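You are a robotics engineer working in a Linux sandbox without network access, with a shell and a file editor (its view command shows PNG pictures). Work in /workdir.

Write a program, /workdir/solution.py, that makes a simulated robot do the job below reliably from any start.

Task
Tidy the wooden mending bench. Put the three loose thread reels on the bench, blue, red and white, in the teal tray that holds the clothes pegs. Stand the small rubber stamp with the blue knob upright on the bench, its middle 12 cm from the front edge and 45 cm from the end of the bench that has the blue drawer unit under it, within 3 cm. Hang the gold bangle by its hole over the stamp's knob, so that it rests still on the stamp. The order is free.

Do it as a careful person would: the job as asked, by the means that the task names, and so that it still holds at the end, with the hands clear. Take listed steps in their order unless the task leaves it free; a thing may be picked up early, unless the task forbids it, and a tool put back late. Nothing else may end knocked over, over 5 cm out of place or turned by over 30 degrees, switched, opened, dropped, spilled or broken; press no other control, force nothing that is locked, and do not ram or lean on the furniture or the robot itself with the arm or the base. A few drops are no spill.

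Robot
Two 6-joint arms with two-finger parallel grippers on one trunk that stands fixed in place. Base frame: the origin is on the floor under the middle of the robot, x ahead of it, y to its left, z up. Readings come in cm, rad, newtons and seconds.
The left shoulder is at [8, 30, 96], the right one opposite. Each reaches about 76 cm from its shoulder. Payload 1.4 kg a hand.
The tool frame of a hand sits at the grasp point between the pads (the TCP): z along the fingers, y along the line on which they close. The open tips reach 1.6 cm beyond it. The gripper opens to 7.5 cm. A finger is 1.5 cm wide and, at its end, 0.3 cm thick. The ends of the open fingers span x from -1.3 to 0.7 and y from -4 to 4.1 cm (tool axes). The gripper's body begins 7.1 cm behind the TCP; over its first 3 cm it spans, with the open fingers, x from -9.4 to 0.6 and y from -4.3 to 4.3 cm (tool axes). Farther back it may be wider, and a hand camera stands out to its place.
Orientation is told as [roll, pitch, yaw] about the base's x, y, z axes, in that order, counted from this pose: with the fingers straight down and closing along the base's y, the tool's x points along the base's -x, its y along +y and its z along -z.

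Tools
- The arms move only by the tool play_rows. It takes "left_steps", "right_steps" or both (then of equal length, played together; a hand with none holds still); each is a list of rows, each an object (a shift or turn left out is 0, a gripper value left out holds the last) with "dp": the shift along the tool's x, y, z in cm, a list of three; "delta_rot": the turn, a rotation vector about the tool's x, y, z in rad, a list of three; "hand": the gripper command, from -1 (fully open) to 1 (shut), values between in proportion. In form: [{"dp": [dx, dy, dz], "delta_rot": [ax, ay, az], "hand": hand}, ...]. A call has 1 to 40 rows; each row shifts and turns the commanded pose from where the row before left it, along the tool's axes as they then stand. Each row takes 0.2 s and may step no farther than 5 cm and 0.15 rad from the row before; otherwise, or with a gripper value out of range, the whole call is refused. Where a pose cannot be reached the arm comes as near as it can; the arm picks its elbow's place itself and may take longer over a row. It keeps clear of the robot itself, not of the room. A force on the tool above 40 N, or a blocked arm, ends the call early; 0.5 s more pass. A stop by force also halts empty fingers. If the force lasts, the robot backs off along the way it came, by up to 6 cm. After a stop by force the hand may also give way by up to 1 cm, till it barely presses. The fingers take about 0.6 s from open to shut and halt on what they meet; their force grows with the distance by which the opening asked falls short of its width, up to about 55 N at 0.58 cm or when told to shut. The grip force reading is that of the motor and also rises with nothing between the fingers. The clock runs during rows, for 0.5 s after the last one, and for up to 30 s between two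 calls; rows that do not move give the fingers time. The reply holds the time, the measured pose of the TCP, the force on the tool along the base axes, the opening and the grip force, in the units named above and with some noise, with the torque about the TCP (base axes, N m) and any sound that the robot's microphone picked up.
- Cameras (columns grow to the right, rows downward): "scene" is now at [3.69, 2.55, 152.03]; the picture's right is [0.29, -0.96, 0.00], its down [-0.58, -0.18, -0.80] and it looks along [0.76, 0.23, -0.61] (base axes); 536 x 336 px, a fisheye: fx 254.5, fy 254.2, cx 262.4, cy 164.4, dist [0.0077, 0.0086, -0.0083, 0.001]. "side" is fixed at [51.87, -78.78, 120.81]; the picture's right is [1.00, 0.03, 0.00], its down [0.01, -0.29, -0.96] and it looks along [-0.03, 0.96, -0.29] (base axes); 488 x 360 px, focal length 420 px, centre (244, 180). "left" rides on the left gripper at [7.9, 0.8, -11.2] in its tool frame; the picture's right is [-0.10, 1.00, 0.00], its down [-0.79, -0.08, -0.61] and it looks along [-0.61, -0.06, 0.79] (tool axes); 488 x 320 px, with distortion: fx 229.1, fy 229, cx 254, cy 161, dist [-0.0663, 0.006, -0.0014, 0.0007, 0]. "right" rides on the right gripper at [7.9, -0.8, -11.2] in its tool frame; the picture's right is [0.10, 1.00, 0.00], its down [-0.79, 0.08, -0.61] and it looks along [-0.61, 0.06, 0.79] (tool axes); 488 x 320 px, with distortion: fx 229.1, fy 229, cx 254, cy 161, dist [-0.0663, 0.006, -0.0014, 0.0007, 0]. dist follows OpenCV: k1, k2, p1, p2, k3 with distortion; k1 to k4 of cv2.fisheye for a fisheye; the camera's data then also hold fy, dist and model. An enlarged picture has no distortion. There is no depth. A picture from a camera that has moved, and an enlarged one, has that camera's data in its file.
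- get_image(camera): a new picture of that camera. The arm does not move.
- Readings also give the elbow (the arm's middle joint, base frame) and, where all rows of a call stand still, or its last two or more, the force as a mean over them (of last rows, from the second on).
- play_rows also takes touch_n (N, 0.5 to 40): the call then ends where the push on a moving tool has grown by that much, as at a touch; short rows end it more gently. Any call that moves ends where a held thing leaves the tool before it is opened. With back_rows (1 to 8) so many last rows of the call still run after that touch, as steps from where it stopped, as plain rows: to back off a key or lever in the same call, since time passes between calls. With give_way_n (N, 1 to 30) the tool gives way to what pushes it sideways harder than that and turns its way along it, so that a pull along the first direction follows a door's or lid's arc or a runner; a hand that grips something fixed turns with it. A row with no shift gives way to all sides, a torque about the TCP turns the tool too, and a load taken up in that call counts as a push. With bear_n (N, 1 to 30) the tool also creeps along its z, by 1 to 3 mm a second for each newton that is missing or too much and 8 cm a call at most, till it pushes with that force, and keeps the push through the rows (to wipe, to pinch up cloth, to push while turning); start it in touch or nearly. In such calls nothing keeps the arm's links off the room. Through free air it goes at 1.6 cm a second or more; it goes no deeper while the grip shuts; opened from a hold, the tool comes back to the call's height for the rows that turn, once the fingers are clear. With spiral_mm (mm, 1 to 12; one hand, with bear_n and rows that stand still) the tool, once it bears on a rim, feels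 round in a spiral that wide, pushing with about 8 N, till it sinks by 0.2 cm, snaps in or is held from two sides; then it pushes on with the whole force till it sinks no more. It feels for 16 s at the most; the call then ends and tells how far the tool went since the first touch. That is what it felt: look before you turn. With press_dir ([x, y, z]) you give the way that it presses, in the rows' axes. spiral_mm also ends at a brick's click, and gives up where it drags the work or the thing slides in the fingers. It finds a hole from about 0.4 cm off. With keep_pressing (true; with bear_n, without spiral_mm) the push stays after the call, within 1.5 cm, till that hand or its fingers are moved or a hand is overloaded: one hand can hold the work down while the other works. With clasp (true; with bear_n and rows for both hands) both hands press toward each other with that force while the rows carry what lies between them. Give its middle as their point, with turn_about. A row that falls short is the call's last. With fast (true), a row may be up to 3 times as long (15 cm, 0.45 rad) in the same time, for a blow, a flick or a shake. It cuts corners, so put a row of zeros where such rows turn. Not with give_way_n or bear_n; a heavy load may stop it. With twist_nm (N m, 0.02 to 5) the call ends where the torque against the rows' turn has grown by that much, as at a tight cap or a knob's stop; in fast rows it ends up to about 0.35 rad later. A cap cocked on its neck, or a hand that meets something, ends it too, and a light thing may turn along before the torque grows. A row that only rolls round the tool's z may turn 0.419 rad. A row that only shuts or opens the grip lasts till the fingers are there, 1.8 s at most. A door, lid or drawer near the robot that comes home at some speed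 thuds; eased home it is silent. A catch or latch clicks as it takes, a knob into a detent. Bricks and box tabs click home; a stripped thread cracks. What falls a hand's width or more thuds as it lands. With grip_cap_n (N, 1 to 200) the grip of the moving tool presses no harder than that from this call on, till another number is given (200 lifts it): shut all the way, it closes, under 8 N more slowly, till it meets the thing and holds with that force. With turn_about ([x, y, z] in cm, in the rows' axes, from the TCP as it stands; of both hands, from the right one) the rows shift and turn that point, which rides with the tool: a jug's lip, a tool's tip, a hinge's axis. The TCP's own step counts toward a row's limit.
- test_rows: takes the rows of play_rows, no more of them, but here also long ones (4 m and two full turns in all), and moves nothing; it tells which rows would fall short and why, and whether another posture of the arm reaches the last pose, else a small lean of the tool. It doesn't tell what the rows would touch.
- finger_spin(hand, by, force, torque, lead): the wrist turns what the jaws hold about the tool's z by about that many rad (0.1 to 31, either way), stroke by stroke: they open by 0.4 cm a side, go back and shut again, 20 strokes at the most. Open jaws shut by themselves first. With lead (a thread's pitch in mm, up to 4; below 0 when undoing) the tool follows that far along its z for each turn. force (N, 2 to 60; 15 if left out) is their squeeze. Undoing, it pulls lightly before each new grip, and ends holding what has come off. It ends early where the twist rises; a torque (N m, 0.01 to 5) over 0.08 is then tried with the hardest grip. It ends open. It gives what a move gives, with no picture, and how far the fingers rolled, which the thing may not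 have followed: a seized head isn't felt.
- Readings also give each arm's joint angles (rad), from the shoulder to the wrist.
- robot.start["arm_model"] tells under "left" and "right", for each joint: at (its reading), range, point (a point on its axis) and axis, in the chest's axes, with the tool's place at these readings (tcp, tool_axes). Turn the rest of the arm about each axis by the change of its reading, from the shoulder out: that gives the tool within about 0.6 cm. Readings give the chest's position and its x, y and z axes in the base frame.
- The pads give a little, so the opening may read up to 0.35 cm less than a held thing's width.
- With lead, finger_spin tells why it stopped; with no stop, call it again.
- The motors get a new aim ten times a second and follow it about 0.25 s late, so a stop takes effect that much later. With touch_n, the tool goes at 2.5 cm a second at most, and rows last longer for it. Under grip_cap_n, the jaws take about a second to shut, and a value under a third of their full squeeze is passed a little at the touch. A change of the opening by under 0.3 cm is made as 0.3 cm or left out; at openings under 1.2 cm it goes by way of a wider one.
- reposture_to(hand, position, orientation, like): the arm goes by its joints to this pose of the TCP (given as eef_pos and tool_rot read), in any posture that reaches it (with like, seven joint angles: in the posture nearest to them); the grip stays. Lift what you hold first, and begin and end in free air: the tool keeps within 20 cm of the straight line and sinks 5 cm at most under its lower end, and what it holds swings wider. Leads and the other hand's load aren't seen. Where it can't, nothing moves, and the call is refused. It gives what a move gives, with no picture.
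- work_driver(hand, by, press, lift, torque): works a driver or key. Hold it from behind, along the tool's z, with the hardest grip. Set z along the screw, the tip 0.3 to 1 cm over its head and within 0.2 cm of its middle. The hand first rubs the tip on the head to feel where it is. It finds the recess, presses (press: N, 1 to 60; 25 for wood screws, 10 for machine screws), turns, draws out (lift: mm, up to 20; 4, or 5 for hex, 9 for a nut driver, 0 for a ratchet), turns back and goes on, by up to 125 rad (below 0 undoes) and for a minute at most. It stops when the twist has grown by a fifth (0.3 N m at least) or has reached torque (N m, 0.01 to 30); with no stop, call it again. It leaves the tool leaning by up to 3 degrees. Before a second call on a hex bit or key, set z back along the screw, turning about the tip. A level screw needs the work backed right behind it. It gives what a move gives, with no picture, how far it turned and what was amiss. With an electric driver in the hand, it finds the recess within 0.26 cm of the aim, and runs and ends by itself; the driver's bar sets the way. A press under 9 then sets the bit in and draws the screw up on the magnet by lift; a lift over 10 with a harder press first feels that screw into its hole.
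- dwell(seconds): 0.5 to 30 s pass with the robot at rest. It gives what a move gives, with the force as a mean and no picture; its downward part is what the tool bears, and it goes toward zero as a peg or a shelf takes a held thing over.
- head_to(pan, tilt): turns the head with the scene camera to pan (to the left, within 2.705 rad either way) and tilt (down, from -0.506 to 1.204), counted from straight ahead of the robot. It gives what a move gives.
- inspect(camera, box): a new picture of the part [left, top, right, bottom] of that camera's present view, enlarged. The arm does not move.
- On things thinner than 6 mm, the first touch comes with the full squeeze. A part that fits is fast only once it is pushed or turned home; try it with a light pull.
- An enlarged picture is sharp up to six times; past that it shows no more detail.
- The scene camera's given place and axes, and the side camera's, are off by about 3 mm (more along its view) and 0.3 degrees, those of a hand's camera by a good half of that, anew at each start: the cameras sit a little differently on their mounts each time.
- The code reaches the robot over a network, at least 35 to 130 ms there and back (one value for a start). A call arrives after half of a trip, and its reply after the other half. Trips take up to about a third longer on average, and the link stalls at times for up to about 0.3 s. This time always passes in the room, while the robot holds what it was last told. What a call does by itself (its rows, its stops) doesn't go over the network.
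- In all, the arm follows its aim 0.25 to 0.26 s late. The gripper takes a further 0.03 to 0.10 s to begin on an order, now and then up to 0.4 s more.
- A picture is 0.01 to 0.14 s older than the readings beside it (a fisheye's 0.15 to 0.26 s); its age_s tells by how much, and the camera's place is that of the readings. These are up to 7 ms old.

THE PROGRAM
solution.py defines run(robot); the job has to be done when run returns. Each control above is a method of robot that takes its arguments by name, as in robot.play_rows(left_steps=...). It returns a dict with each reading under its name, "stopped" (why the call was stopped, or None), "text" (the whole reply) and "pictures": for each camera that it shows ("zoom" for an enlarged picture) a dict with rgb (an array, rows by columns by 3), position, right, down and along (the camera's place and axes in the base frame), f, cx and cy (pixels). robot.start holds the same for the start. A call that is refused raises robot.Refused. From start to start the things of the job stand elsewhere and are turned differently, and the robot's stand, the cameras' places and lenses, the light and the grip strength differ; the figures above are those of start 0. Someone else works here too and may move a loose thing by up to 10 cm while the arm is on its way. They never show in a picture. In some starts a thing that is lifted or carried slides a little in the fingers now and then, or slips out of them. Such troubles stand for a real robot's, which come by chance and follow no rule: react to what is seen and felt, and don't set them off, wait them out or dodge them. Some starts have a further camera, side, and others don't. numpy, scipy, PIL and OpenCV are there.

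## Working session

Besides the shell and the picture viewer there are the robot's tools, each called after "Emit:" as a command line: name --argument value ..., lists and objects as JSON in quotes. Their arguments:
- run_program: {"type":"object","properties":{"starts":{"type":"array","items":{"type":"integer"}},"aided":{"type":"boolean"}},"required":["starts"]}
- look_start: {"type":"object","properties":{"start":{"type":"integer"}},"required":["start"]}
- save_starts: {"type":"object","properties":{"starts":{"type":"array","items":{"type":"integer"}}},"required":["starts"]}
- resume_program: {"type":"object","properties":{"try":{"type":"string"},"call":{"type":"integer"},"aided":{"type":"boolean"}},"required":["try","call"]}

Start 0 reads:
clock: 0.0
left_eef_pos: [39.7, 29.75, 88.59]
left_tool_rot: [-0.005, -0.002, -0.012]
left_force: [-1.1, -0.1, 0.5]
left_wrist_torque: [-0.05, -0.02, 0.0]
left_grip_width: 7.5
left_grasp_force: 0.0
left_joint angles: [0.005, 0.464, 0.0, 1.627, 1.049, 1.566, -0.007]
left_elbow: [19.81, 29.92, 119.59]
right_eef_pos: [30.6, -29.81, 88.45]
right_tool_rot: [0.005, -0.003, 0.007]
right_force: [0.2, 0.4, -0.1]
right_wrist_torque: [0.02, 0.01, -0.01]
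right_grip_width: 7.5
right_grasp_force: 0.0
right_joint angles: [0.003, 0.138, 0.0, 2.066, 0.935, 1.566, -0.003]
right_elbow: [11.6, -30.0, 122.11]
chest position: [-0.01, 0.0, 96.01]
chest axes: [[1.0, 0.0, 0.0], [0.0, 1.0, 0.0], [0.0, 0.0, 1.0]]
head pan, tilt: [0.298, 0.651]
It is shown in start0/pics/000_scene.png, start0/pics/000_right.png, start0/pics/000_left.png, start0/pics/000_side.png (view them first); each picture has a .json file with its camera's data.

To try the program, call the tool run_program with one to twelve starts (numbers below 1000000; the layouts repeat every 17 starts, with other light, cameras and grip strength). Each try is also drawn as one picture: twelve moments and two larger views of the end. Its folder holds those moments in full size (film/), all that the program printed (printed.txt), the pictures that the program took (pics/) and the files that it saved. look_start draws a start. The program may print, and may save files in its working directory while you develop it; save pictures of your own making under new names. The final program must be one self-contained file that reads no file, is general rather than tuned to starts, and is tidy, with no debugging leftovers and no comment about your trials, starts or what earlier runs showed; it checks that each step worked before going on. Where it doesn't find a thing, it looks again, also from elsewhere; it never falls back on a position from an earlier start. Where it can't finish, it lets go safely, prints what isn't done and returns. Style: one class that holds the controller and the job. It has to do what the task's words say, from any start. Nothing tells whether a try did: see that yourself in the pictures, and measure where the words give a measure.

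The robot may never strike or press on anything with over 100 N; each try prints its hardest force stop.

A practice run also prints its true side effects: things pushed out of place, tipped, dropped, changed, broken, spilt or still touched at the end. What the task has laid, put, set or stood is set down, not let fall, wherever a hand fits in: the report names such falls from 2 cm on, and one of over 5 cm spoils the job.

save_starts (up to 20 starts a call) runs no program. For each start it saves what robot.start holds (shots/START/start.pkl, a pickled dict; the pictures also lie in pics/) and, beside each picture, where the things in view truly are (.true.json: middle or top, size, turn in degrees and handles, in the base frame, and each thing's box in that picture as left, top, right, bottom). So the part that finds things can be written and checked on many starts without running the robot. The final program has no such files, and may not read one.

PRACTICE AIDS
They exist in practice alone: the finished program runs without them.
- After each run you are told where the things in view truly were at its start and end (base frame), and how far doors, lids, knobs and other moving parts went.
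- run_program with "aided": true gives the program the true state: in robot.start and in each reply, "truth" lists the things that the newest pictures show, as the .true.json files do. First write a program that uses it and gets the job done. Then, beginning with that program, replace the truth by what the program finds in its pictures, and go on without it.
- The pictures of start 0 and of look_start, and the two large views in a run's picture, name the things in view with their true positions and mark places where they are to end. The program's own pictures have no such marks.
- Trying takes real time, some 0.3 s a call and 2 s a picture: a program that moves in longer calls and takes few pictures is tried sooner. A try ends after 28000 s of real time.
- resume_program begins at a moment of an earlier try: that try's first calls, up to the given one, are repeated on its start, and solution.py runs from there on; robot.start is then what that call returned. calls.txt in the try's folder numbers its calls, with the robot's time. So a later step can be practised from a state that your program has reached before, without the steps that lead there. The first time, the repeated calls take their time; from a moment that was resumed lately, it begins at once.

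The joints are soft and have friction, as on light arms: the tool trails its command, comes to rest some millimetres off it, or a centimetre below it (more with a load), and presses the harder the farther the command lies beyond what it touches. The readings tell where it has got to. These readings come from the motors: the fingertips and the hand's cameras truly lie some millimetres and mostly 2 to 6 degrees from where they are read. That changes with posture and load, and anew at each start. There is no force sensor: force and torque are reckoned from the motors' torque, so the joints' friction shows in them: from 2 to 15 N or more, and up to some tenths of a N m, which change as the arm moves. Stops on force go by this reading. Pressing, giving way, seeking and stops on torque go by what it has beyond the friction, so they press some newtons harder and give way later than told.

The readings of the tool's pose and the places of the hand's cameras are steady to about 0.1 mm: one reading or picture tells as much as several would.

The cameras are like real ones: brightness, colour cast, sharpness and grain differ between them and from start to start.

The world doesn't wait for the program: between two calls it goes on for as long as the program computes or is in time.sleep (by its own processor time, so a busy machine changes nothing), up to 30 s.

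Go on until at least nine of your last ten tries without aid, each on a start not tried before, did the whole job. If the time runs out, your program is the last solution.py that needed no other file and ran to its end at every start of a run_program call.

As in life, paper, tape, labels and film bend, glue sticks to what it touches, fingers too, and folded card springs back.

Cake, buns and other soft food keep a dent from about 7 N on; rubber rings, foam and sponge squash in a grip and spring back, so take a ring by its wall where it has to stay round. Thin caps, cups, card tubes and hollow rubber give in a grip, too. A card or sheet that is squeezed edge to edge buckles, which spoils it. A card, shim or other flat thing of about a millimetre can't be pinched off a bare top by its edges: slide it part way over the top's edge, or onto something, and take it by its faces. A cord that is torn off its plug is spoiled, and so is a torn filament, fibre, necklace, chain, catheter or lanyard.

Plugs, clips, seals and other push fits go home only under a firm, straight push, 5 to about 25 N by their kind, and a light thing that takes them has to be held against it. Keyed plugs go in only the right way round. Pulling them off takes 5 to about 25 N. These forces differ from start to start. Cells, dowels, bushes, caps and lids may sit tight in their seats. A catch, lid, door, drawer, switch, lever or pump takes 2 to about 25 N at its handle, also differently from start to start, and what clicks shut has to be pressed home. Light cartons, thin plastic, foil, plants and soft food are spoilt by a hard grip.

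```bash
cd /workdir; ls -laR . | head -50; cat start0/pics/*.json; nproc; free -g; python3 -c "import cv2, numpy, scipy; print(cv2.__version__, numpy.__version__, scipy.__version__)"
```

```text
.:
total 16
drwxr-xr-x  4 agent agent 4096 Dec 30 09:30 .
drwxr-xr-x 22 root  root  4096 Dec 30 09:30 ..
drwxr-xr-x  2 agent agent 4096 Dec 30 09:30 pics
drwxr-xr-x  3 agent agent 4096 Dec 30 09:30 start0

./pics:
total 8
drwxr-xr-x 2 agent agent 4096 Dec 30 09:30 .
drwxr-xr-x 4 agent agent 4096 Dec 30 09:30 ..

./start0:
total 12
drwxr-xr-x 3 agent agent 4096 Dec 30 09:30 .
drwxr-xr-x 4 agent agent 4096 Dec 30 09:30 ..
drwxr-xr-x 2 agent agent 4096 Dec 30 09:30 pics

./start0/pics:
total 1044
drwxr-xr-x 2 agent agent   4096 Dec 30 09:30 .
drwxr-xr-x 3 agent agent   4096 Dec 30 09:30 ..
-rw-r--r-- 1 agent agent    275 Jan  1  1970 000_left.json
-rw-r--r-- 1 agent agent 244501 Jan  1  1970 000_left.png
-rw-r--r-- 1 agent agent    272 Jan  1  1970 000_right.json
-rw-r--r-- 1 agent agent 239108 Jan  1  1970 000_right.png
-rw-r--r-- 1 agent agent    268 Jan  1  1970 000_scene.json
-rw-r--r-- 1 agent agent 253161 Jan  1  1970 000_scene.png
-rw-r--r-- 1 agent agent    195 Jan  1  1970 000_side.json
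-rw-r--r-- 1 agent agent 301936 Jan  1  1970 000_side.png
{"position": [31.69, 30.68, 99.85], "right": [0.1084, 0.9941, -0.0043], "down": [0.7845, -0.0829, 0.6146], "along": [0.6105, -0.0701, -0.7888], "f": 229.1, "cx": 254.0, "cy": 161.0, "fy": 229.0, "dist": [-0.0663, 0.006, -0.0014, 0.0007, 0], "model": "radial", "age_s": 0.032}{"position": [22.7, -30.7, 99.58], "right": [-0.1057, 0.9943, 0.0062], "down": [0.7839, 0.0795, 0.6159], "along": [0.6119, 0.0699, -0.7878], "f": 229.1, "cx": 254.0, "cy": 161.0, "fy": 229.0, "dist": [-0.0663, 0.006, -0.0014, 0.0007, 0], "model": "radial", "age_s": 0.047}{"position": [3.69, 2.55, 152.03], "right": [0.2945, -0.9557, 0.0], "down": [-0.5791, -0.1785, -0.7955], "along": [0.7602, 0.2343, -0.606], "f": 254.5, "cx": 262.4, "cy": 164.4, "fy": 254.2, "dist": [0.0077, 0.0086, -0.0083, 0.001], "model": "fisheye", "age_s": 0.178}{"position": [51.87, -78.78, 120.81], "right": [0.9996, 0.0285, 0.0], "down": [0.0081, -0.2859, -0.9582], "along": [-0.0273, 0.9578, -0.286], "f": 419.9, "cx": 244.0, "cy": 180.0, "age_s": 0.086}2
               total        used        free      shared  buff/cache   available
Mem:               3           0           3           0           0           3
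Swap:              0           0           0
4.12.0 2.3.5 1.16.1
```

View /workdir/start0/pics/000_scene.png

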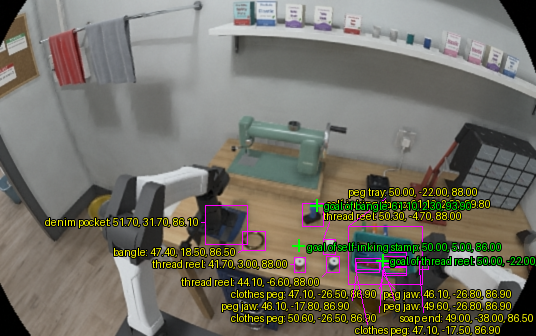

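View /workdir/start0/pics/000_right.png

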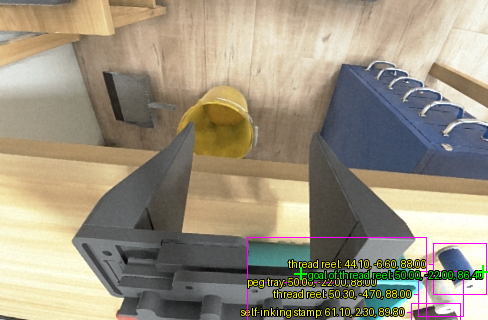

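View /workdir/start0/pics/000_left.png

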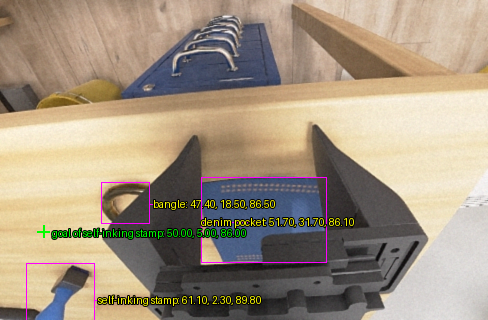

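View /workdir/start0/pics/000_side.png

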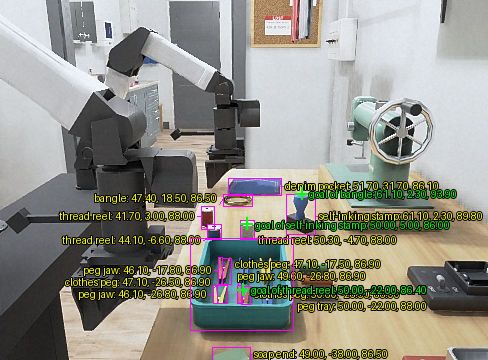

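Emit:
save_starts --starts '[0,1,2,3,4,5,6,7,8,9,10,11,12,13,14,15,16]'

```text
shots/0: start.pkl, pics/000_scene.true.json, pics/000_right.true.json, pics/000_left.true.json, pics/000_side.true.json
shots/1: start.pkl, pics/000_scene.true.json, pics/000_right.true.json, pics/000_left.true.json, pics/000_side.true.json
shots/2: start.pkl, pics/000_scene.true.json, pics/000_right.true.json, pics/000_left.true.json, pics/000_side.true.json
shots/3: start.pkl, pics/000_scene.true.json, pics/000_right.true.json, pics/000_left.true.json, pics/000_side.true.json
shots/4: start.pkl, pics/000_scene.true.json, pics/000_right.true.json, pics/000_left.true.json, pics/000_side.true.json
shots/5: start.pkl, pics/000_scene.true.json, pics/000_right.true.json, pics/000_left.true.json, pics/000_side.true.json
shots/6: start.pkl, pics/000_scene.true.json, pics/000_right.true.json, pics/000_left.true.json, pics/000_side.true.json
shots/7: start.pkl, pics/000_scene.true.json, pics/000_right.true.json, pics/000_left.true.json, pics/000_side.true.json
shots/8: start.pkl, pics/000_scene.true.json, pics/000_right.true.json, pics/000_left.true.json, pics/000_side.true.json
shots/9: start.pkl, pics/000_scene.true.json, pics/000_right.true.json, pics/000_left.true.json, pics/000_side.true.json
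shots/10: start.pkl, pics/000_scene.true.json, pics/000_right.true.json, pics/000_left.true.json, pics/000_side.true.json
start 11: the simulator could not run this start; take another
shots/12: start.pkl, pics/000_scene.true.json, pics/000_right.true.json, pics/000_left.true.json, pics/000_side.true.json
shots/13: start.pkl, pics/000_scene.true.json, pics/000_right.true.json, pics/000_left.true.json, pics/000_side.true.json
shots/14: start.pkl, pics/000_scene.true.json, pics/000_right.true.json, pics/000_left.true.json, pics/000_side.true.json
shots/15: start.pkl, pics/000_scene.true.json, pics/000_right.true.json, pics/000_left.true.json, pics/000_side.true.json
start 16: the simulator could not run this start; take another
```

```bash
cd /workdir; ls shots/0 shots/0/pics; cat shots/0/pics/000_scene.true.json; echo; python3 -c "
import pickle
s=pickle.load(open('shots/0/start.pkl','rb'))
for k,v in s.items():
    if k=='pictures':
        for c,p in v.items(): print(c,{a:(b if a!='rgb' else b.shape) for a,b in p.items()})
    else: print(k,':',v)
"
```

```text
shots/0:
pics
start.pkl

shots/0/pics:
000_left.json
000_left.png
000_left.true.json
000_right.json
000_right.png
000_right.true.json
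000_scene.json
000_scene.png
000_scene.true.json
000_side.json
000_side.png
000_side.true.json
{"time_s": 0.0, "things": [{"name": "thread reel", "centre": [50.3, -4.7, 88.0], "size": [2.7, 2.7, 4.0], "yaw": 132.0, "tilt": 0, "foot_top_z": [86.0, 90.0], "box": [323, 239, 335, 254]}, {"name": "teal peg tray", "top": [50.0, -22.0, 86.4], "size": [17.6, 10.6], "yaw": -90.0}, {"name": "thread reel", "centre": [41.7, 3.0, 88.0], "size": [2.7, 2.7, 4.0], "yaw": -177.0, "tilt": 0, "foot_top_z": [86.0, 90.0], "box": [294, 257, 305, 272]}, {"name": "thread reel", "centre": [44.1, -6.6, 88.0], "size": [2.7, 2.7, 4.0], "yaw": -163.0, "tilt": 0, "foot_top_z": [86.0, 90.0], "box": [326, 256, 339, 272]}, {"name": "self-inking stamp", "centre": [61.1, 2.3, 89.8], "size": [6.0, 3.2, 7.6], "yaw": 129.0, "tilt": 0, "foot_top_z": [86.0, 93.6], "handles": [[61.1, 2.3, 92.0]], "box": [302, 203, 323, 226]}, {"name": "mending bench", "top": [58.0, -28.0, 86.0], "size": [36.0, 150.0], "yaw": -180.0}, {"name": "bangle", "centre": [47.4, 18.5, 86.5], "size": [7.5, 7.6, 1.3], "yaw": -154.0, "tilt": 0, "foot_top_z": [85.8, 87.2], "box": [242, 231, 265, 250]}, {"name": "denim pocket", "centre": [51.7, 31.7, 86.1], "corners": [[58.4, 24.3, 86.1], [59.1, 39.0, 86.1], [45.4, 39.4, 86.1], [44.6, 24.7, 86.1]], "top_z": 86.1, "own_corners": [[59.1, 39.0, 86.1], [45.4, 39.4, 86.1], [44.6, 24.7, 86.1], [58.4, 24.3, 86.1]], "lies_open": 1.0, "box": [205, 205, 247, 244]}, {"name": "peg jaw", "centre": [46.1, -26.8, 86.9], "handles": [[45.7, -23.5, 86.9]], "moves": "turns", "axis": [0.0, 0.0, -1.0], "pivot": [46.6, -26.5, 86.9], "now": -0.0, "shut_open": [0.0, 20.0], "box": [383, 266, 406, 275]}, {"name": "clothes peg", "centre": [47.1, -26.5, 86.9], "size": [7.2, 0.9, 1.0], "yaw": -90.0, "tilt": 0, "foot_top_z":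 [86.4, 87.4], "box": [383, 261, 406, 273]}, {"name": "peg jaw", "centre": [49.6, -26.8, 86.9], "handles": [[49.2, -23.5, 86.9]], "moves": "turns", "axis": [0.0, 0.0, -1.0], "pivot": [50.1, -26.5, 86.9], "now": -0.0, "shut_open": [0.0, 20.0], "box": [383, 256, 405, 267]}, {"name": "peg jaw", "centre": [46.1, -17.8, 86.9], "handles": [[45.7, -14.5, 86.9]], "moves": "turns", "axis": [0.0, 0.0, -1.0], "pivot": [46.6, -17.5, 86.9], "now": -0.0, "shut_open": [0.0, 20.0], "box": [356, 262, 379, 272]}, {"name": "soap end", "centre": [49.0, -38.0, 86.5], "size": [4.0, 2.6, 1.0], "yaw": -150.0, "tilt": 0, "foot_top_z": [86.0, 87.0], "box": [419, 261, 428, 269]}, {"name": "clothes peg", "centre": [50.6, -26.5, 86.9], "size": [7.2, 0.9, 1.0], "yaw": -90.0, "tilt": 0, "foot_top_z": [86.4, 87.4], "box": [383, 252, 406, 263]}, {"name": "clothes peg", "centre": [47.1, -17.5, 86.9], "size": [7.2, 0.9, 1.0], "yaw": -90.0, "tilt": 0, "foot_top_z": [86.4, 87.4], "box": [355, 258, 380, 269]}, {"name": "peg tray", "centre": [50.0, -22.0, 88.0], "size": [20.0, 13.0, 4.0], "yaw": -90.0, "tilt": 0, "foot_top_z": [86.0, 90.0], "box": [348, 226, 422, 284]}]}
stopped : None
text : clock: 0.0
left_eef_pos: [39.7, 29.75, 88.59]
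left_tool_rot: [-0.005, -0.002, -0.012]
left_force: [-1.1, -0.1, 0.5]
left_wrist_torque: [-0.05, -0.02, 0.0]
left_grip_width: 7.5
left_grasp_force: 0.0
left_joint angles: [0.005, 0.464, 0.0, 1.627, 1.049, 1.566, -0.007]
left_elbow: [19.81, 29.92, 119.59]
right_eef_pos: [30.6, -29.81, 88.45]
right_tool_rot: [0.005, -0.003, 0.007]
right_force: [0.2, 0.4, -0.1]
right_wrist_torque: [0.02, 0.01, -0.01]
right_grip_width: 7.5
right_grasp_force: 0.0
right_joint angles: [0.003, 0.138, 0.0, 2.066, 0.935, 1.566, -0.003]
right_elbow: [11.6, -30.0, 122.11]
chest position: [-0.01, 0.0, 96.01]
chest axes: [[1.0, 0.0, 0.0], [0.0, 1.0, 0.0], [0.0, 0.0, 1.0]]
head pan, tilt: [0.298, 0.651]
clock : 0.0
left_eef_pos : [39.7, 29.75, 88.59]
left_tool_rot : [-0.005, -0.002, -0.012]
left_force : [-1.1, -0.1, 0.5]
left_wrist_torque : [-0.05, -0.02, 0.0]
left_grip_width : 7.5
left_grasp_force : 0.0
left_joint angles : [0.005, 0.464, 0.0, 1.627, 1.049, 1.566, -0.007]
left_elbow : [19.81, 29.92, 119.59]
right_eef_pos : [30.6, -29.81, 88.45]
right_tool_rot : [0.005, -0.003, 0.007]
right_force : [0.2, 0.4, -0.1]
right_wrist_torque : [0.02, 0.01, -0.01]
right_grip_width : 7.5
right_grasp_force : 0.0
right_joint angles : [0.003, 0.138, 0.0, 2.066, 0.935, 1.566, -0.003]
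right_elbow : [11.6, -30.0, 122.11]
chest position : [-0.01, 0.0, 96.01]
chest axes : [[1.0, 0.0, 0.0], [0.0, 1.0, 0.0], [0.0, 0.0, 1.0]]
head pan, tilt : [0.298, 0.651]
scene {'position': array([  3.69,   2.55, 152.03]), 'right': array([ 0.2945, -0.9557,  0.    ]), 'down': array([-0.5791, -0.1785, -0.7955]), 'along': array([ 0.7602,  0.2343, -0.606 ]), 'f': 254.5, 'cx': 262.4, 'cy': 164.4, 'fy': 254.2, 'dist': array([ 0.0077,  0.0086, -0.0083,  0.001 ]), 'model': 'fisheye', 'age_s': 0.178, 'rgb': (336, 536, 3)}
right {'position': array([ 22.7 , -30.7 ,  99.58]), 'right': array([-0.1057,  0.9943,  0.0062]), 'down': array([0.7839, 0.0795, 0.6159]), 'along': array([ 0.6119,  0.0699, -0.7878]), 'f': 229.1, 'cx': 254.0, 'cy': 161.0, 'fy': 229.0, 'dist': array([-0.0663,  0.006 , -0.0014,  0.0007,  0.    ]), 'model': 'radial', 'age_s': 0.047, 'rgb': (320, 488, 3)}
left {'position': array([31.69, 30.68, 99.85]), 'right': array([ 0.1084,  0.9941, -0.0043]), 'down': array([ 0.7845, -0.0829,  0.6146]), 'along': array([ 0.6105, -0.0701, -0.7888]), 'f': 229.1, 'cx': 254.0, 'cy': 161.0, 'fy': 229.0, 'dist': array([-0.0663,  0.006 , -0.0014,  0.0007,  0.    ]), 'model': 'radial', 'age_s': 0.032, 'rgb': (320, 488, 3)}
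side {'position': array([ 51.87, -78.78, 120.81]), 'right': array([0.9996, 0.0285, 0.    ]), 'down': array([ 0.0081, -0.2859, -0.9582]), 'along': array([-0.0273,  0.9578, -0.286 ]), 'f': 419.9, 'cx': 244.0, 'cy': 180.0, 'age_s': 0.086, 'rgb': (360, 488, 3)}
arm_model : {'left': {'at': [0.00541, 0.46391, 0.0, 1.62665, 1.04964, 1.56521, -0.00628], 'range': [[-2.58309, 3.01942], [-1.53589, 2.05949], [0.0, 0.0], [0.03491, 3.05433], [-1.53589, 1.53589], [0.03491, 3.10669], [-2.05949, 2.05949]], 'point': [[6.0, 30.0, -4.09], [8.0, 29.99, 0.0], [8.0, 29.99, 0.0], [19.81, 29.92, 23.61], [44.06, 29.79, 16.65], [48.02, 29.77, 9.25], [44.07, 29.77, 5.72]], 'axis': [[0.0, 0.0, -1.0], [0.0054, 1.0, 0.0], [0.0, 0.0, 0.0], [0.0054, 1.0, 0.0], [0.0054, 1.0, 0.0], [1.0, -0.0054, 0.0013], [-0.0012, 0.0057, 1.0]], 'slides': [False, False, False, False, False, False, False], 'tcp': [39.69, 29.75, -7.39], 'tool_axes': [[-0.9999, 0.0117, -0.0013], [0.0117, 0.9999, -0.0057], [0.0012, -0.0057, -1.0]]}, 'right': {'at': [0.00401, 0.13771, 0.0, 2.06612, 0.9348, 1.56521, -0.00384], 'range': [[-2.58309, 3.01942], [-1.53589, 2.05949], [0.0, 0.0], [0.03491, 3.05433], [-1.53589, 1.53589], [0.03491, 3.10669], [-2.05949, 2.05949]], 'point': [[6.0, -30.0, -4.09], [8.0, -29.99, 0.0], [8.0, -29.99, 0.0], [11.63, -29.97, 26.15], [34.93, -29.88, 16.49], [38.9, -29.87, 9.1], [34.96, -29.86, 5.56]], 'axis': [[0.0, 0.0, 1.0], [-0.004, 1.0, 0.0], [0.0, 0.0, 0.0], [-0.004, 1.0, 0.0], [-0.004, 1.0, 0.0], [-1.0, -0.004, -0.003], [0.003, 0.0055, -1.0]], 'slides': [False, False, False, False, False, False, False], 'tcp': [30.6, -29.83, -7.55], 'tool_axes': [[-1.0, -0.0079, -0.003], [-0.0079, 1.0, 0.0055], [0.003, 0.0055, -1.0]]}}
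```

```bash
cd /workdir; cat > summ.py <<'E'
import pickle, json, glob, os, sys
import numpy as np
for d in sorted(glob.glob('shots/*'), key=lambda x:int(x.split('/')[1])):
    if not os.path.exists(d+'/start.pkl'): continue
    s=pickle.load(open(d+'/start.pkl','rb'))
    print('==',d,list(s['pictures']),'L',s['left_eef_pos'],s['left_tool_rot'],'R',s['right_eef_pos'],s['right_tool_rot'],'head',s['head pan, tilt'],'chest',s['chest position'])
    seen=set()
    for f in glob.glob(d+'/pics/*.true.json'):
        for t in json.load(open(f))['things']:
            k=(t['name'],tuple(t.get('centre',t.get('top'))))
            if k in seen or t['name']=='peg jaw': continue
            seen.add(k)
            print('   ',t['name'],t.get('centre',t.get('top')),t.get('size'),t.get('yaw'),t.get('tilt'),t.get('foot_top_z'))
E
python3 summ.py
```

```text
== shots/0 ['scene', 'right', 'left', 'side'] L [39.7, 29.75, 88.59] [-0.005, -0.002, -0.012] R [30.6, -29.81, 88.45] [0.005, -0.003, 0.007] head [0.298, 0.651] chest [-0.01, 0.0, 96.01]
    thread reel [50.3, -4.7, 88.0] [2.7, 2.7, 4.0] 132.0 0 [86.0, 90.0]
    teal peg tray [50.0, -22.0, 86.4] [17.6, 10.6] -90.0 None None
    thread reel [41.7, 3.0, 88.0] [2.7, 2.7, 4.0] -177.0 0 [86.0, 90.0]
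    thread reel [44.1, -6.6, 88.0] [2.7, 2.7, 4.0] -163.0 0 [86.0, 90.0]
    self-inking stamp [61.1, 2.3, 89.8] [6.0, 3.2, 7.6] 129.0 0 [86.0, 93.6]
    mending bench [58.0, -28.0, 86.0] [36.0, 150.0] -180.0 None None
    bangle [47.4, 18.5, 86.5] [7.5, 7.6, 1.3] -154.0 0 [85.8, 87.2]
    denim pocket [51.7, 31.7, 86.1] None None None None
    clothes peg [47.1, -26.5, 86.9] [7.2, 0.9, 1.0] -90.0 0 [86.4, 87.4]
    soap end [49.0, -38.0, 86.5] [4.0, 2.6, 1.0] -150.0 0 [86.0, 87.0]
    clothes peg [50.6, -26.5, 86.9] [7.2, 0.9, 1.0] -90.0 0 [86.4, 87.4]
    clothes peg [47.1, -17.5, 86.9] [7.2, 0.9, 1.0] -90.0 0 [86.4, 87.4]
    peg tray [50.0, -22.0, 88.0] [20.0, 13.0, 4.0] -90.0 0 [86.0, 90.0]
== shots/1 ['scene', 'right', 'left', 'side'] L [39.81, 30.32, 88.51] [0.007, -0.005, 0.0] R [30.27, -30.03, 88.44] [-0.007, 0.012, 0.011] head [-0.017, 1.201] chest [-0.0, -0.01, 96.0]
    thread reel [39.6, -1.0, 88.0] [2.7, 2.7, 4.0] -172.0 0 [86.0, 90.0]
    teal peg tray [45.0, -27.0, 86.4] [17.6, 10.6] -90.0 None None
    thread reel [37.5, -13.4, 88.0] [2.7, 2.7, 4.0] 126.0 0 [86.0, 90.0]
    thread reel [54.9, -15.6, 88.0] [2.7, 2.7, 4.0] -178.0 0 [86.0, 90.0]
    self-inking stamp [56.4, 5.9, 89.8] [6.0, 3.2, 7.6] -167.0 0 [86.0, 93.6]
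    mending bench [53.0, -33.0, 86.0] [36.0, 150.0] -180.0 None None
    bangle [46.7, 13.4, 86.5] [7.5, 7.6, 1.3] 113.0 0 [85.8, 87.2]
    denim pocket [46.7, 26.7, 86.1] None None None None
    clothes peg [42.1, -31.5, 86.9] [7.2, 0.9, 1.0] -90.0 0 [86.4, 87.4]
    clothes peg [42.1, -22.5, 86.9] [7.2, 0.9, 1.0] -90.0 0 [86.4, 87.4]
    peg tray [45.0, -27.0, 88.0] [20.0, 13.0, 4.0] -90.0 0 [86.0, 90.0]
    clothes peg [45.6, -31.5, 86.9] [7.2, 0.9, 1.0] -90.0 0 [86.4, 87.4]
== shots/2 ['scene', 'right', 'left', 'side'] L [39.42, 30.31, 88.78] [0.009, 0.011, -0.002] R [30.69, -29.95, 88.42] [-0.005, -0.005, 0.009] head [0.374, 1.133] chest [0.02, 0.0, 96.0]
    thread reel [40.9, -13.4, 88.0] [2.7, 2.7, 4.0] 114.0 0 [86.0, 90.0]
    teal peg tray [45.0, -27.0, 86.4] [17.6, 10.6] -90.0 None None
    thread reel [40.0, -0.2, 88.0] [2.7, 2.7, 4.0] 150.0 0 [86.0, 90.0]
    thread reel [58.3, -11.4, 88.0] [2.7, 2.7, 4.0] 59.0 0 [86.0, 90.0]
    self-inking stamp [54.7, -2.0, 89.8] [6.0, 3.2, 7.6] -57.0 0 [86.0, 93.6]
    mending bench [53.0, -33.0, 86.0] [36.0, 150.0] -180.0 None None
    bangle [54.6, 9.9, 86.5] [7.5, 7.6, 1.3] 95.0 0 [85.8, 87.2]
    denim pocket [46.7, 26.7, 86.1] None None None None
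    clothes peg [42.1, -31.5, 86.9] [7.2, 0.9, 1.0] -90.0 0 [86.4, 87.4]
    clothes peg [42.1, -22.5, 86.9] [7.2, 0.9, 1.0] -90.0 0 [86.4, 87.4]
    peg tray [45.0, -27.0, 88.0] [20.0, 13.0, 4.0] -90.0 0 [86.0, 90.0]
    clothes peg [45.6, -31.5, 86.9] [7.2, 0.9, 1.0] -90.0 0 [86.4, 87.4]
== shots/3 ['scene', 'right', 'left', 'side'] L [39.87, 29.81, 88.57] [-0.004, -0.007, -0.009] R [30.69, -30.19, 88.47] [-0.005, -0.005, 0.0] head [0.281, 1.037] chest [0.01, -0.01, 95.99]
    thread reel [40.8, -15.0, 88.0] [2.7, 2.7, 4.0] -91.0 0 [86.0, 90.0]
    teal peg tray [50.0, -22.0, 86.4] [17.6, 10.6] -90.0 None None
    thread reel [49.3, 1.0, 88.0] [2.7, 2.7, 4.0] -61.0 0 [86.0, 90.0]
    thread reel [47.9, -4.6, 88.0] [2.7, 2.7, 4.0] 177.0 0 [86.0, 90.0]
    self-inking stamp [59.6, 2.5, 89.8] [6.0, 3.2, 7.6] 142.0 0 [86.0, 93.6]
    mending bench [58.0, -28.0, 86.0] [36.0, 150.0] -180.0 None None
    bangle [53.3, 16.7, 86.5] [7.5, 7.6, 1.3] -122.0 0 [85.8, 87.2]
    denim pocket [51.7, 31.7, 86.1] None None None None
    clothes peg [47.1, -26.5, 86.9] [7.2, 0.9, 1.0] -90.0 0 [86.4, 87.4]
    clothes peg [50.6, -26.5, 86.9] [7.2, 0.9, 1.0] -90.0 0 [86.4, 87.4]
    clothes peg [47.1, -17.5, 86.9] [7.2, 0.9, 1.0] -90.0 0 [86.4, 87.4]
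    peg tray [50.0, -22.0, 88.0] [20.0, 13.0, 4.0] -90.0 0 [86.0, 90.0]
== shots/4 ['scene', 'right', 'left', 'side'] L [39.72, 29.71, 88.53] [-0.007, -0.002, -0.011] R [30.71, -29.99, 88.5] [0.007, -0.007, 0.0] head [0.136, 1.201] chest [-0.01, 0.02, 96.0]
    thread reel [37.8, -3.7, 88.0] [2.7, 2.7, 4.0] -78.0 0 [86.0, 90.0]
    teal peg tray [45.0, -22.0, 86.4] [17.6, 10.6] -90.0 None None
    thread reel [37.2, 14.4, 88.0] [2.7, 2.7, 4.0] 70.0 0 [86.0, 90.0]
    thread reel [46.3, -7.4, 88.0] [2.7, 2.7, 4.0] -125.0 0 [86.0, 90.0]
    self-inking stamp [54.2, 4.0, 89.8] [6.0, 3.2, 7.6] -127.0 0 [86.0, 93.6]
    mending bench [53.0, -28.0, 86.0] [36.0, 150.0] -180.0 None None
    bangle [53.5, 17.9, 86.5] [7.5, 7.6, 1.3] -55.0 0 [85.8, 87.2]
    denim pocket [46.7, 31.7, 86.1] None None None None
    clothes peg [42.1, -26.5, 86.9] [7.2, 0.9, 1.0] -90.0 0 [86.4, 87.4]
    clothes peg [45.6, -26.5, 86.9] [7.2, 0.9, 1.0] -90.0 0 [86.4, 87.4]
    peg tray [45.0, -22.0, 88.0] [20.0, 13.0, 4.0] -90.0 0 [86.0, 90.0]
    clothes peg [42.1, -17.5, 86.9] [7.2, 0.9, 1.0] -90.0 0 [86.4, 87.4]
== shots/5 ['scene', 'right', 'left', 'side'] L [39.42, 29.98, 88.81] [0.009, 0.014, -0.009] R [30.68, -29.8, 88.48] [0.005, -0.007, 0.009] head [-0.241, 0.984] chest [0.01, -0.01, 96.0]
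    thread reel [39.3, -16.8, 88.0] [2.7, 2.7, 4.0] -90.0 0 [86.0, 90.0]
    teal peg tray [50.0, -22.0, 86.4] [17.6, 10.6] -90.0 None None
    thread reel [46.9, 13.4, 88.0] [2.7, 2.7, 4.0] 160.0 0 [86.0, 90.0]
    thread reel [47.6, -0.3, 88.0] [2.7, 2.7, 4.0] -173.0 0 [86.0, 90.0]
    self-inking stamp [57.3, 1.6, 89.8] [6.0, 3.2, 7.6] -131.0 0 [86.0, 93.6]
    mending bench [58.0, -28.0, 86.0] [36.0, 150.0] -180.0 None None
    bangle [61.2, 13.0, 86.5] [7.5, 7.6, 1.3] -121.0 0 [85.8, 87.2]
    denim pocket [51.7, 31.7, 86.1] None None None None
    clothes peg [47.1, -26.5, 86.9] [7.2, 0.9, 1.0] -90.0 0 [86.4, 87.4]
    clothes peg [50.6, -26.5, 86.9] [7.2, 0.9, 1.0] -90.0 0 [86.4, 87.4]
    clothes peg [47.1, -17.5, 86.9] [7.2, 0.9, 1.0] -90.0 0 [86.4, 87.4]
    peg tray [50.0, -22.0, 88.0] [20.0, 13.0, 4.0] -90.0 0 [86.0, 90.0]
== shots/6 ['scene', 'right', 'left', 'side'] L [39.65, 30.1, 88.48] [-0.007, 0.002, 0.0] R [30.88, -29.96, 88.44] [-0.002, -0.012, 0.005] head [0.009, 0.981] chest [-0.03, -0.01, 95.99]
    thread reel [46.4, -1.4, 88.0] [2.7, 2.7, 4.0] 73.0 0 [86.0, 90.0]
    teal peg tray [50.0, -17.0, 86.4] [17.6, 10.6] -90.0 None None
    thread reel [39.4, 13.8, 88.0] [2.7, 2.7, 4.0] -87.0 0 [86.0, 90.0]
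    thread reel [58.1, -3.8, 88.0] [2.7, 2.7, 4.0] -100.0 0 [86.0, 90.0]
    self-inking stamp [58.7, 12.0, 89.8] [6.0, 3.2, 7.6] 179.0 0 [86.0, 93.6]
    mending bench [58.0, -23.0, 86.0] [36.0, 150.0] -180.0 None None
    bangle [50.6, 21.5, 86.5] [7.5, 7.6, 1.3] 120.0 0 [85.8, 87.2]
    denim pocket [51.7, 36.7, 86.1] None None None None
    clothes peg [47.1, -21.5, 86.9] [7.2, 0.9, 1.0] -90.0 0 [86.4, 87.4]
    soap end [49.0, -33.0, 86.5] [4.0, 2.6, 1.0] -150.0 0 [86.0, 87.0]
    clothes peg [50.6, -21.5, 86.9] [7.2, 0.9, 1.0] -90.0 0 [86.4, 87.4]
    peg tray [50.0, -17.0, 88.0] [20.0, 13.0, 4.0] -90.0 0 [86.0, 90.0]
    clothes peg [47.1, -12.5, 86.9] [7.2, 0.9, 1.0] -90.0 0 [86.4, 87.4]
== shots/7 ['scene', 'right', 'left', 'side'] L [39.73, 30.12, 88.5] [0.007, -0.002, -0.005] R [30.63, -29.98, 88.43] [-0.005, -0.002, 0.01] head [0.14, 1.201] chest [-0.01, 0.01, 96.0]
    thread reel [40.8, -6.4, 88.0] [2.7, 2.7, 4.0] 148.0 0 [86.0, 90.0]
    teal peg tray [50.0, -22.0, 86.4] [17.6, 10.6] -90.0 None None
    thread reel [52.8, 3.9, 88.0] [2.7, 2.7, 4.0] -169.0 0 [86.0, 90.0]
    thread reel [53.1, -3.9, 88.0] [2.7, 2.7, 4.0] 169.0 0 [86.0, 90.0]
    self-inking stamp [60.0, -4.0, 89.8] [6.0, 3.2, 7.6] -4.0 0 [86.0, 93.6]
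    mending bench [58.0, -28.0, 86.0] [36.0, 150.0] -180.0 None None
    bangle [44.2, 15.3, 86.5] [7.5, 7.6, 1.3] -121.0 0 [85.8, 87.2]
    denim pocket [51.7, 31.7, 86.1] None None None None
    clothes peg [47.1, -26.5, 86.9] [7.2, 0.9, 1.0] -90.0 0 [86.4, 87.4]
    clothes peg [50.6, -26.5, 86.9] [7.2, 0.9, 1.0] -90.0 0 [86.4, 87.4]
    clothes peg [47.1, -17.5, 86.9] [7.2, 0.9, 1.0] -90.0 0 [86.4, 87.4]
    peg tray [50.0, -22.0, 88.0] [20.0, 13.0, 4.0] -90.0 0 [86.0, 90.0]
== shots/8 ['scene', 'right', 'left', 'side'] L [39.89, 30.24, 88.54] [0.002, -0.007, 0.002] R [30.66, -30.0, 88.47] [0.007, -0.006, 0.002] head [0.503, 0.927] chest [-0.02, -0.0, 96.0]
    thread reel [42.5, -8.3, 88.0] [2.7, 2.7, 4.0] 103.0 0 [86.0, 90.0]
    teal peg tray [45.0, -22.0, 86.4] [17.6, 10.6] -90.0 None None
    thread reel [36.5, -6.2, 88.0] [2.7, 2.7, 4.0] -43.0 0 [86.0, 90.0]
    thread reel [56.4, -4.2, 88.0] [2.7, 2.7, 4.0] -46.0 0 [86.0, 90.0]
    self-inking stamp [56.9, 4.6, 89.8] [6.0, 3.2, 7.6] -168.0 0 [86.0, 93.6]
    mending bench [53.0, -28.0, 86.0] [36.0, 150.0] -180.0 None None
    bangle [43.2, 18.0, 86.5] [7.5, 7.6, 1.3] 90.0 0 [85.8, 87.2]
    denim pocket [46.7, 31.7, 86.1] None None None None
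    clothes peg [42.1, -26.5, 86.9] [7.2, 0.9, 1.0] -90.0 0 [86.4, 87.4]
    clothes peg [45.6, -26.5, 86.9] [7.2, 0.9, 1.0] -90.0 0 [86.4, 87.4]
    soap end [44.0, -38.0, 86.5] [4.0, 2.6, 1.0] -150.0 0 [86.0, 87.0]
    peg tray [45.0, -22.0, 88.0] [20.0, 13.0, 4.0] -90.0 0 [86.0, 90.0]
    clothes peg [42.1, -17.5, 86.9] [7.2, 0.9, 1.0] -90.0 0 [86.4, 87.4]
== shots/9 ['scene', 'right', 'left', 'side'] L [39.83, 30.06, 88.62] [-0.007, -0.005, 0.0] R [30.69, -30.19, 88.48] [-0.005, -0.007, 0.0] head [-0.143, 0.658] chest [-0.01, -0.0, 96.01]
    thread reel [50.8, -3.1, 88.0] [2.7, 2.7, 4.0] 23.0 0 [86.0, 90.0]
    teal peg tray [50.0, -22.0, 86.4] [17.6, 10.6] -90.0 None None
    thread reel [41.5, 0.1, 88.0] [2.7, 2.7, 4.0] -61.0 0 [86.0, 90.0]
    thread reel [59.2, -10.5, 88.0] [2.7, 2.7, 4.0] 4.0 0 [86.0, 90.0]
    self-inking stamp [60.3, 11.5, 89.8] [6.0, 3.2, 7.6] -59.0 0 [86.0, 93.6]
    mending bench [58.0, -28.0, 86.0] [36.0, 150.0] -180.0 None None
    bangle [49.2, 15.8, 86.5] [7.5, 7.6, 1.3] 152.0 0 [85.8, 87.2]
    denim pocket [51.7, 31.7, 86.1] None None None None
    clothes peg [47.1, -26.5, 86.9] [7.2, 0.9, 1.0] -90.0 0 [86.4, 87.4]
    soap end [49.0, -38.0, 86.5] [4.0, 2.6, 1.0] -150.0 0 [86.0, 87.0]
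    clothes peg [50.6, -26.5, 86.9] [7.2, 0.9, 1.0] -90.0 0 [86.4, 87.4]
    clothes peg [47.1, -17.5, 86.9] [7.2, 0.9, 1.0] -90.0 0 [86.4, 87.4]
    peg tray [50.0, -22.0, 88.0] [20.0, 13.0, 4.0] -90.0 0 [86.0, 90.0]
== shots/10 ['scene', 'right', 'left', 'side'] L [39.64, 30.08, 88.65] [0.007, 0.0, -0.007] R [30.66, -30.04, 88.47] [0.005, -0.005, 0.0] head [0.262, 1.011] chest [-0.01, -0.0, 96.0]
    thread reel [49.1, 1.0, 88.0] [2.7, 2.7, 4.0] 171.0 0 [86.0, 90.0]
    teal peg tray [45.0, -22.0, 86.4] [17.6, 10.6] -90.0 None None
    thread reel [44.4, 4.7, 88.0] [2.7, 2.7, 4.0] 153.0 0 [86.0, 90.0]
    thread reel [61.1, -1.5, 88.0] [2.7, 2.7, 4.0] 62.0 0 [86.0, 90.0]
    self-inking stamp [55.8, 8.5, 89.8] [6.0, 3.2, 7.6] -77.0 0 [86.0, 93.6]
    mending bench [53.0, -28.0, 86.0] [36.0, 150.0] -180.0 None None
    bangle [46.2, 15.9, 86.5] [7.5, 7.6, 1.3] 84.0 0 [85.8, 87.2]
    denim pocket [46.7, 31.7, 86.1] None None None None
    clothes peg [42.1, -26.5, 86.9] [7.2, 0.9, 1.0] -90.0 0 [86.4, 87.4]
    clothes peg [45.6, -26.5, 86.9] [7.2, 0.9, 1.0] -90.0 0 [86.4, 87.4]
    peg tray [45.0, -22.0, 88.0] [20.0, 13.0, 4.0] -90.0 0 [86.0, 90.0]
    clothes peg [42.1, -17.5, 86.9] [7.2, 0.9, 1.0] -90.0 0 [86.4, 87.4]
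== shots/12 ['scene', 'right', 'left', 'side'] L [39.78, 29.73, 88.46] [-0.007, -0.004, -0.009] R [30.62, -30.23, 88.48] [-0.007, -0.005, 0.0] head [0.155, 1.178] chest [0.0, 0.02, 96.01]
    thread reel [46.1, 0.0, 88.0] [2.7, 2.7, 4.0] 160.0 0 [86.0, 90.0]
    teal peg tray [50.0, -27.0, 86.4] [17.6, 10.6] -90.0 None None
    thread reel [45.9, 9.0, 88.0] [2.7, 2.7, 4.0] -93.0 0 [86.0, 90.0]
    thread reel [47.6, -7.7, 88.0] [2.7, 2.7, 4.0] -122.0 0 [86.0, 90.0]
    self-inking stamp [58.8, -0.8, 89.8] [6.0, 3.2, 7.6] 175.0 0 [86.0, 93.6]
    mending bench [58.0, -33.0, 86.0] [36.0, 150.0] -180.0 None None
    bangle [60.6, 11.4, 86.5] [7.5, 7.6, 1.3] -14.0 0 [85.8, 87.2]
    denim pocket [51.7, 26.7, 86.1] None None None None
    clothes peg [47.1, -31.5, 86.9] [7.2, 0.9, 1.0] -90.0 0 [86.4, 87.4]
    clothes peg [47.1, -22.5, 86.9] [7.2, 0.9, 1.0] -90.0 0 [86.4, 87.4]
    peg tray [50.0, -27.0, 88.0] [20.0, 13.0, 4.0] -90.0 0 [86.0, 90.0]
    clothes peg [50.6, -31.5, 86.9] [7.2, 0.9, 1.0] -90.0 0 [86.4, 87.4]
    clothes peg [50.6, -22.5, 86.9] [7.2, 0.9, 1.0] -90.0 0 [86.4, 87.4]
== shots/13 ['scene', 'right', 'left', 'side'] L [39.75, 29.98, 88.53] [0.009, -0.003, -0.009] R [30.63, -30.01, 88.41] [-0.005, -0.004, 0.009] head [-0.342, 0.99] chest [0.0, 0.01, 96.01]
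    thread reel [43.8, -9.4, 88.0] [2.7, 2.7, 4.0] -12.0 0 [86.0, 90.0]
    teal peg tray [50.0, -27.0, 86.4] [17.6, 10.6] -90.0 None None
    thread reel [40.2, 8.5, 88.0] [2.7, 2.7, 4.0] -101.0 0 [86.0, 90.0]
    thread reel [53.3, -7.3, 88.0] [2.7, 2.7, 4.0] 49.0 0 [86.0, 90.0]
    self-inking stamp [59.1, 2.6, 89.8] [6.0, 3.2, 7.6] -173.0 0 [86.0, 93.6]
    mending bench [58.0, -33.0, 86.0] [36.0, 150.0] -180.0 None None
    bangle [62.2, 12.5, 86.5] [7.5, 7.6, 1.3] -29.0 0 [85.8, 87.2]
    denim pocket [51.7, 26.7, 86.1] None None None None
    clothes peg [47.1, -31.5, 86.9] [7.2, 0.9, 1.0] -90.0 0 [86.4, 87.4]
    clothes peg [47.1, -22.5, 86.9] [7.2, 0.9, 1.0] -90.0 0 [86.4, 87.4]
    peg tray [50.0, -27.0, 88.0] [20.0, 13.0, 4.0] -90.0 0 [86.0, 90.0]
    clothes peg [50.6, -31.5, 86.9] [7.2, 0.9, 1.0] -90.0 0 [86.4, 87.4]
== shots/14 ['scene', 'right', 'left', 'side'] L [39.69, 29.97, 88.48] [0.01, 0.002, -0.011] R [30.23, -30.17, 88.43] [-0.003, 0.014, -0.002] head [-0.138, 0.611] chest [0.0, -0.02, 95.99]
    thread reel [52.1, -2.2, 88.0] [2.7, 2.7, 4.0] 152.0 0 [86.0, 90.0]
    teal peg tray [50.0, -22.0, 86.4] [17.6, 10.6] -90.0 None None
    thread reel [44.3, 3.2, 88.0] [2.7, 2.7, 4.0] -112.0 0 [86.0, 90.0]
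    thread reel [60.8, -4.6, 88.0] [2.7, 2.7, 4.0] 15.0 0 [86.0, 90.0]
    self-inking stamp [58.6, 6.4, 89.8] [6.0, 3.2, 7.6] 76.0 0 [86.0, 93.6]
    mending bench [58.0, -28.0, 86.0] [36.0, 150.0] -180.0 None None
    bangle [63.2, 17.7, 86.5] [7.5, 7.6, 1.3] 30.0 0 [85.8, 87.2]
    denim pocket [51.7, 31.7, 86.1] None None None None
    clothes peg [47.1, -26.5, 86.9] [7.2, 0.9, 1.0] -90.0 0 [86.4, 87.4]
    clothes peg [50.6, -26.5, 86.9] [7.2, 0.9, 1.0] -90.0 0 [86.4, 87.4]
    clothes peg [47.1, -17.5, 86.9] [7.2, 0.9, 1.0] -90.0 0 [86.4, 87.4]
    peg tray [50.0, -22.0, 88.0] [20.0, 13.0, 4.0] -90.0 0 [86.0, 90.0]
== shots/15 ['scene', 'right', 'left', 'side'] L [39.67, 30.13, 88.57] [0.005, 0.0, -0.005] R [30.62, -30.09, 88.42] [0.002, -0.003, 0.0] head [-0.152, 0.67] chest [-0.0, -0.01, 95.99]
    thread reel [40.3, -0.4, 88.0] [2.7, 2.7, 4.0] 170.0 0 [86.0, 90.0]
    teal peg tray [50.0, -22.0, 86.4] [17.6, 10.6] -90.0 None None
    thread reel [42.5, 7.1, 88.0] [2.7, 2.7, 4.0] -16.0 0 [86.0, 90.0]
    thread reel [50.2, -5.5, 88.0] [2.7, 2.7, 4.0] -156.0 0 [86.0, 90.0]
    self-inking stamp [61.9, -6.7, 89.8] [6.0, 3.2, 7.6] 77.0 0 [86.0, 93.6]
    mending bench [58.0, -28.0, 86.0] [36.0, 150.0] -180.0 None None
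    bangle [60.7, 14.5, 86.5] [7.5, 7.6, 1.3] 28.0 0 [85.8, 87.2]
    denim pocket [51.7, 31.7, 86.1] None None None None
    clothes peg [47.1, -26.5, 86.9] [7.2, 0.9, 1.0] -90.0 0 [86.4, 87.4]
    soap end [49.0, -38.0, 86.5] [4.0, 2.6, 1.0] -150.0 0 [86.0, 87.0]
    clothes peg [50.6, -26.5, 86.9] [7.2, 0.9, 1.0] -90.0 0 [86.4, 87.4]
    clothes peg [47.1, -17.5, 86.9] [7.2, 0.9, 1.0] -90.0 0 [86.4, 87.4]
    peg tray [50.0, -22.0, 88.0] [20.0, 13.0, 4.0] -90.0 0 [86.0, 90.0]
```

```bash
cd /workdir; cat > mont.py <<'E'
import pickle, glob, os, sys, cv2, numpy as np
cam=sys.argv[1]; ids=[int(x) for x in sys.argv[3:]]
ims=[]
for i in ids:
    s=pickle.load(open(f'shots/{i}/start.pkl','rb'))
    if cam not in s['pictures']: continue
    im=s['pictures'][cam]['rgb'][:,:,::-1].copy()
    print(i,im.shape, s['pictures'][cam]['f'], s['pictures'][cam].get('model'), s['pictures'][cam]['position'])
    c=np.zeros((400,640,3),np.uint8); h,w=im.shape[:2]; c[:min(h,400),:min(w,640)]=im[:400,:640]
    cv2.putText(c,str(i),(5,25),0,0.9,(0,255,255),2); ims.append(c)
while len(ims)%3: ims.append(np.zeros_like(ims[0]))
cv2.imwrite(sys.argv[2],np.vstack([np.hstack(ims[i:i+3]) for i in range(0,len(ims),3)]))
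E
mkdir -p v; python3 mont.py scene v/a.png 0 1 2 3 4 5 6 7 8; python3 mont.py scene v/b.png 9 10 12 13 14 15
```

```text
0 (336, 536, 3) 254.5 fisheye [  3.69   2.55 152.03]
1 (336, 536, 3) 254.5 fisheye [ 9.9000e-01 -1.0000e-01  1.4802e+02]
2 (336, 536, 3) 254.5 fisheye [  1.06   2.21 148.41]
3 (336, 536, 3) 254.5 fisheye [  1.88   1.86 149.03]
4 (336, 536, 3) 254.5 fisheye [  0.93   0.76 148.02]
5 (336, 536, 3) 254.5 fisheye [  2.26  -1.68 149.38]
6 (336, 536, 3) 254.5 fisheye [2.4800e+00 7.0000e-02 1.4941e+02]
7 (336, 536, 3) 254.5 fisheye [  0.93   0.79 148.01]
8 (336, 536, 3) 254.5 fisheye [  1.9    3.56 149.8 ]
9 (336, 536, 3) 254.5 fisheye [  3.96  -1.23 151.97]
10 (336, 536, 3) 254.5 fisheye [  2.06   1.79 149.2 ]
12 (336, 536, 3) 254.5 fisheye [  1.08   0.89 148.14]
13 (336, 536, 3) 254.5 fisheye [  2.02  -2.36 149.35]
14 (336, 536, 3) 254.5 fisheye [  4.12  -1.21 152.38]
15 (336, 536, 3) 254.5 fisheye [  3.91  -1.31 151.87]
```

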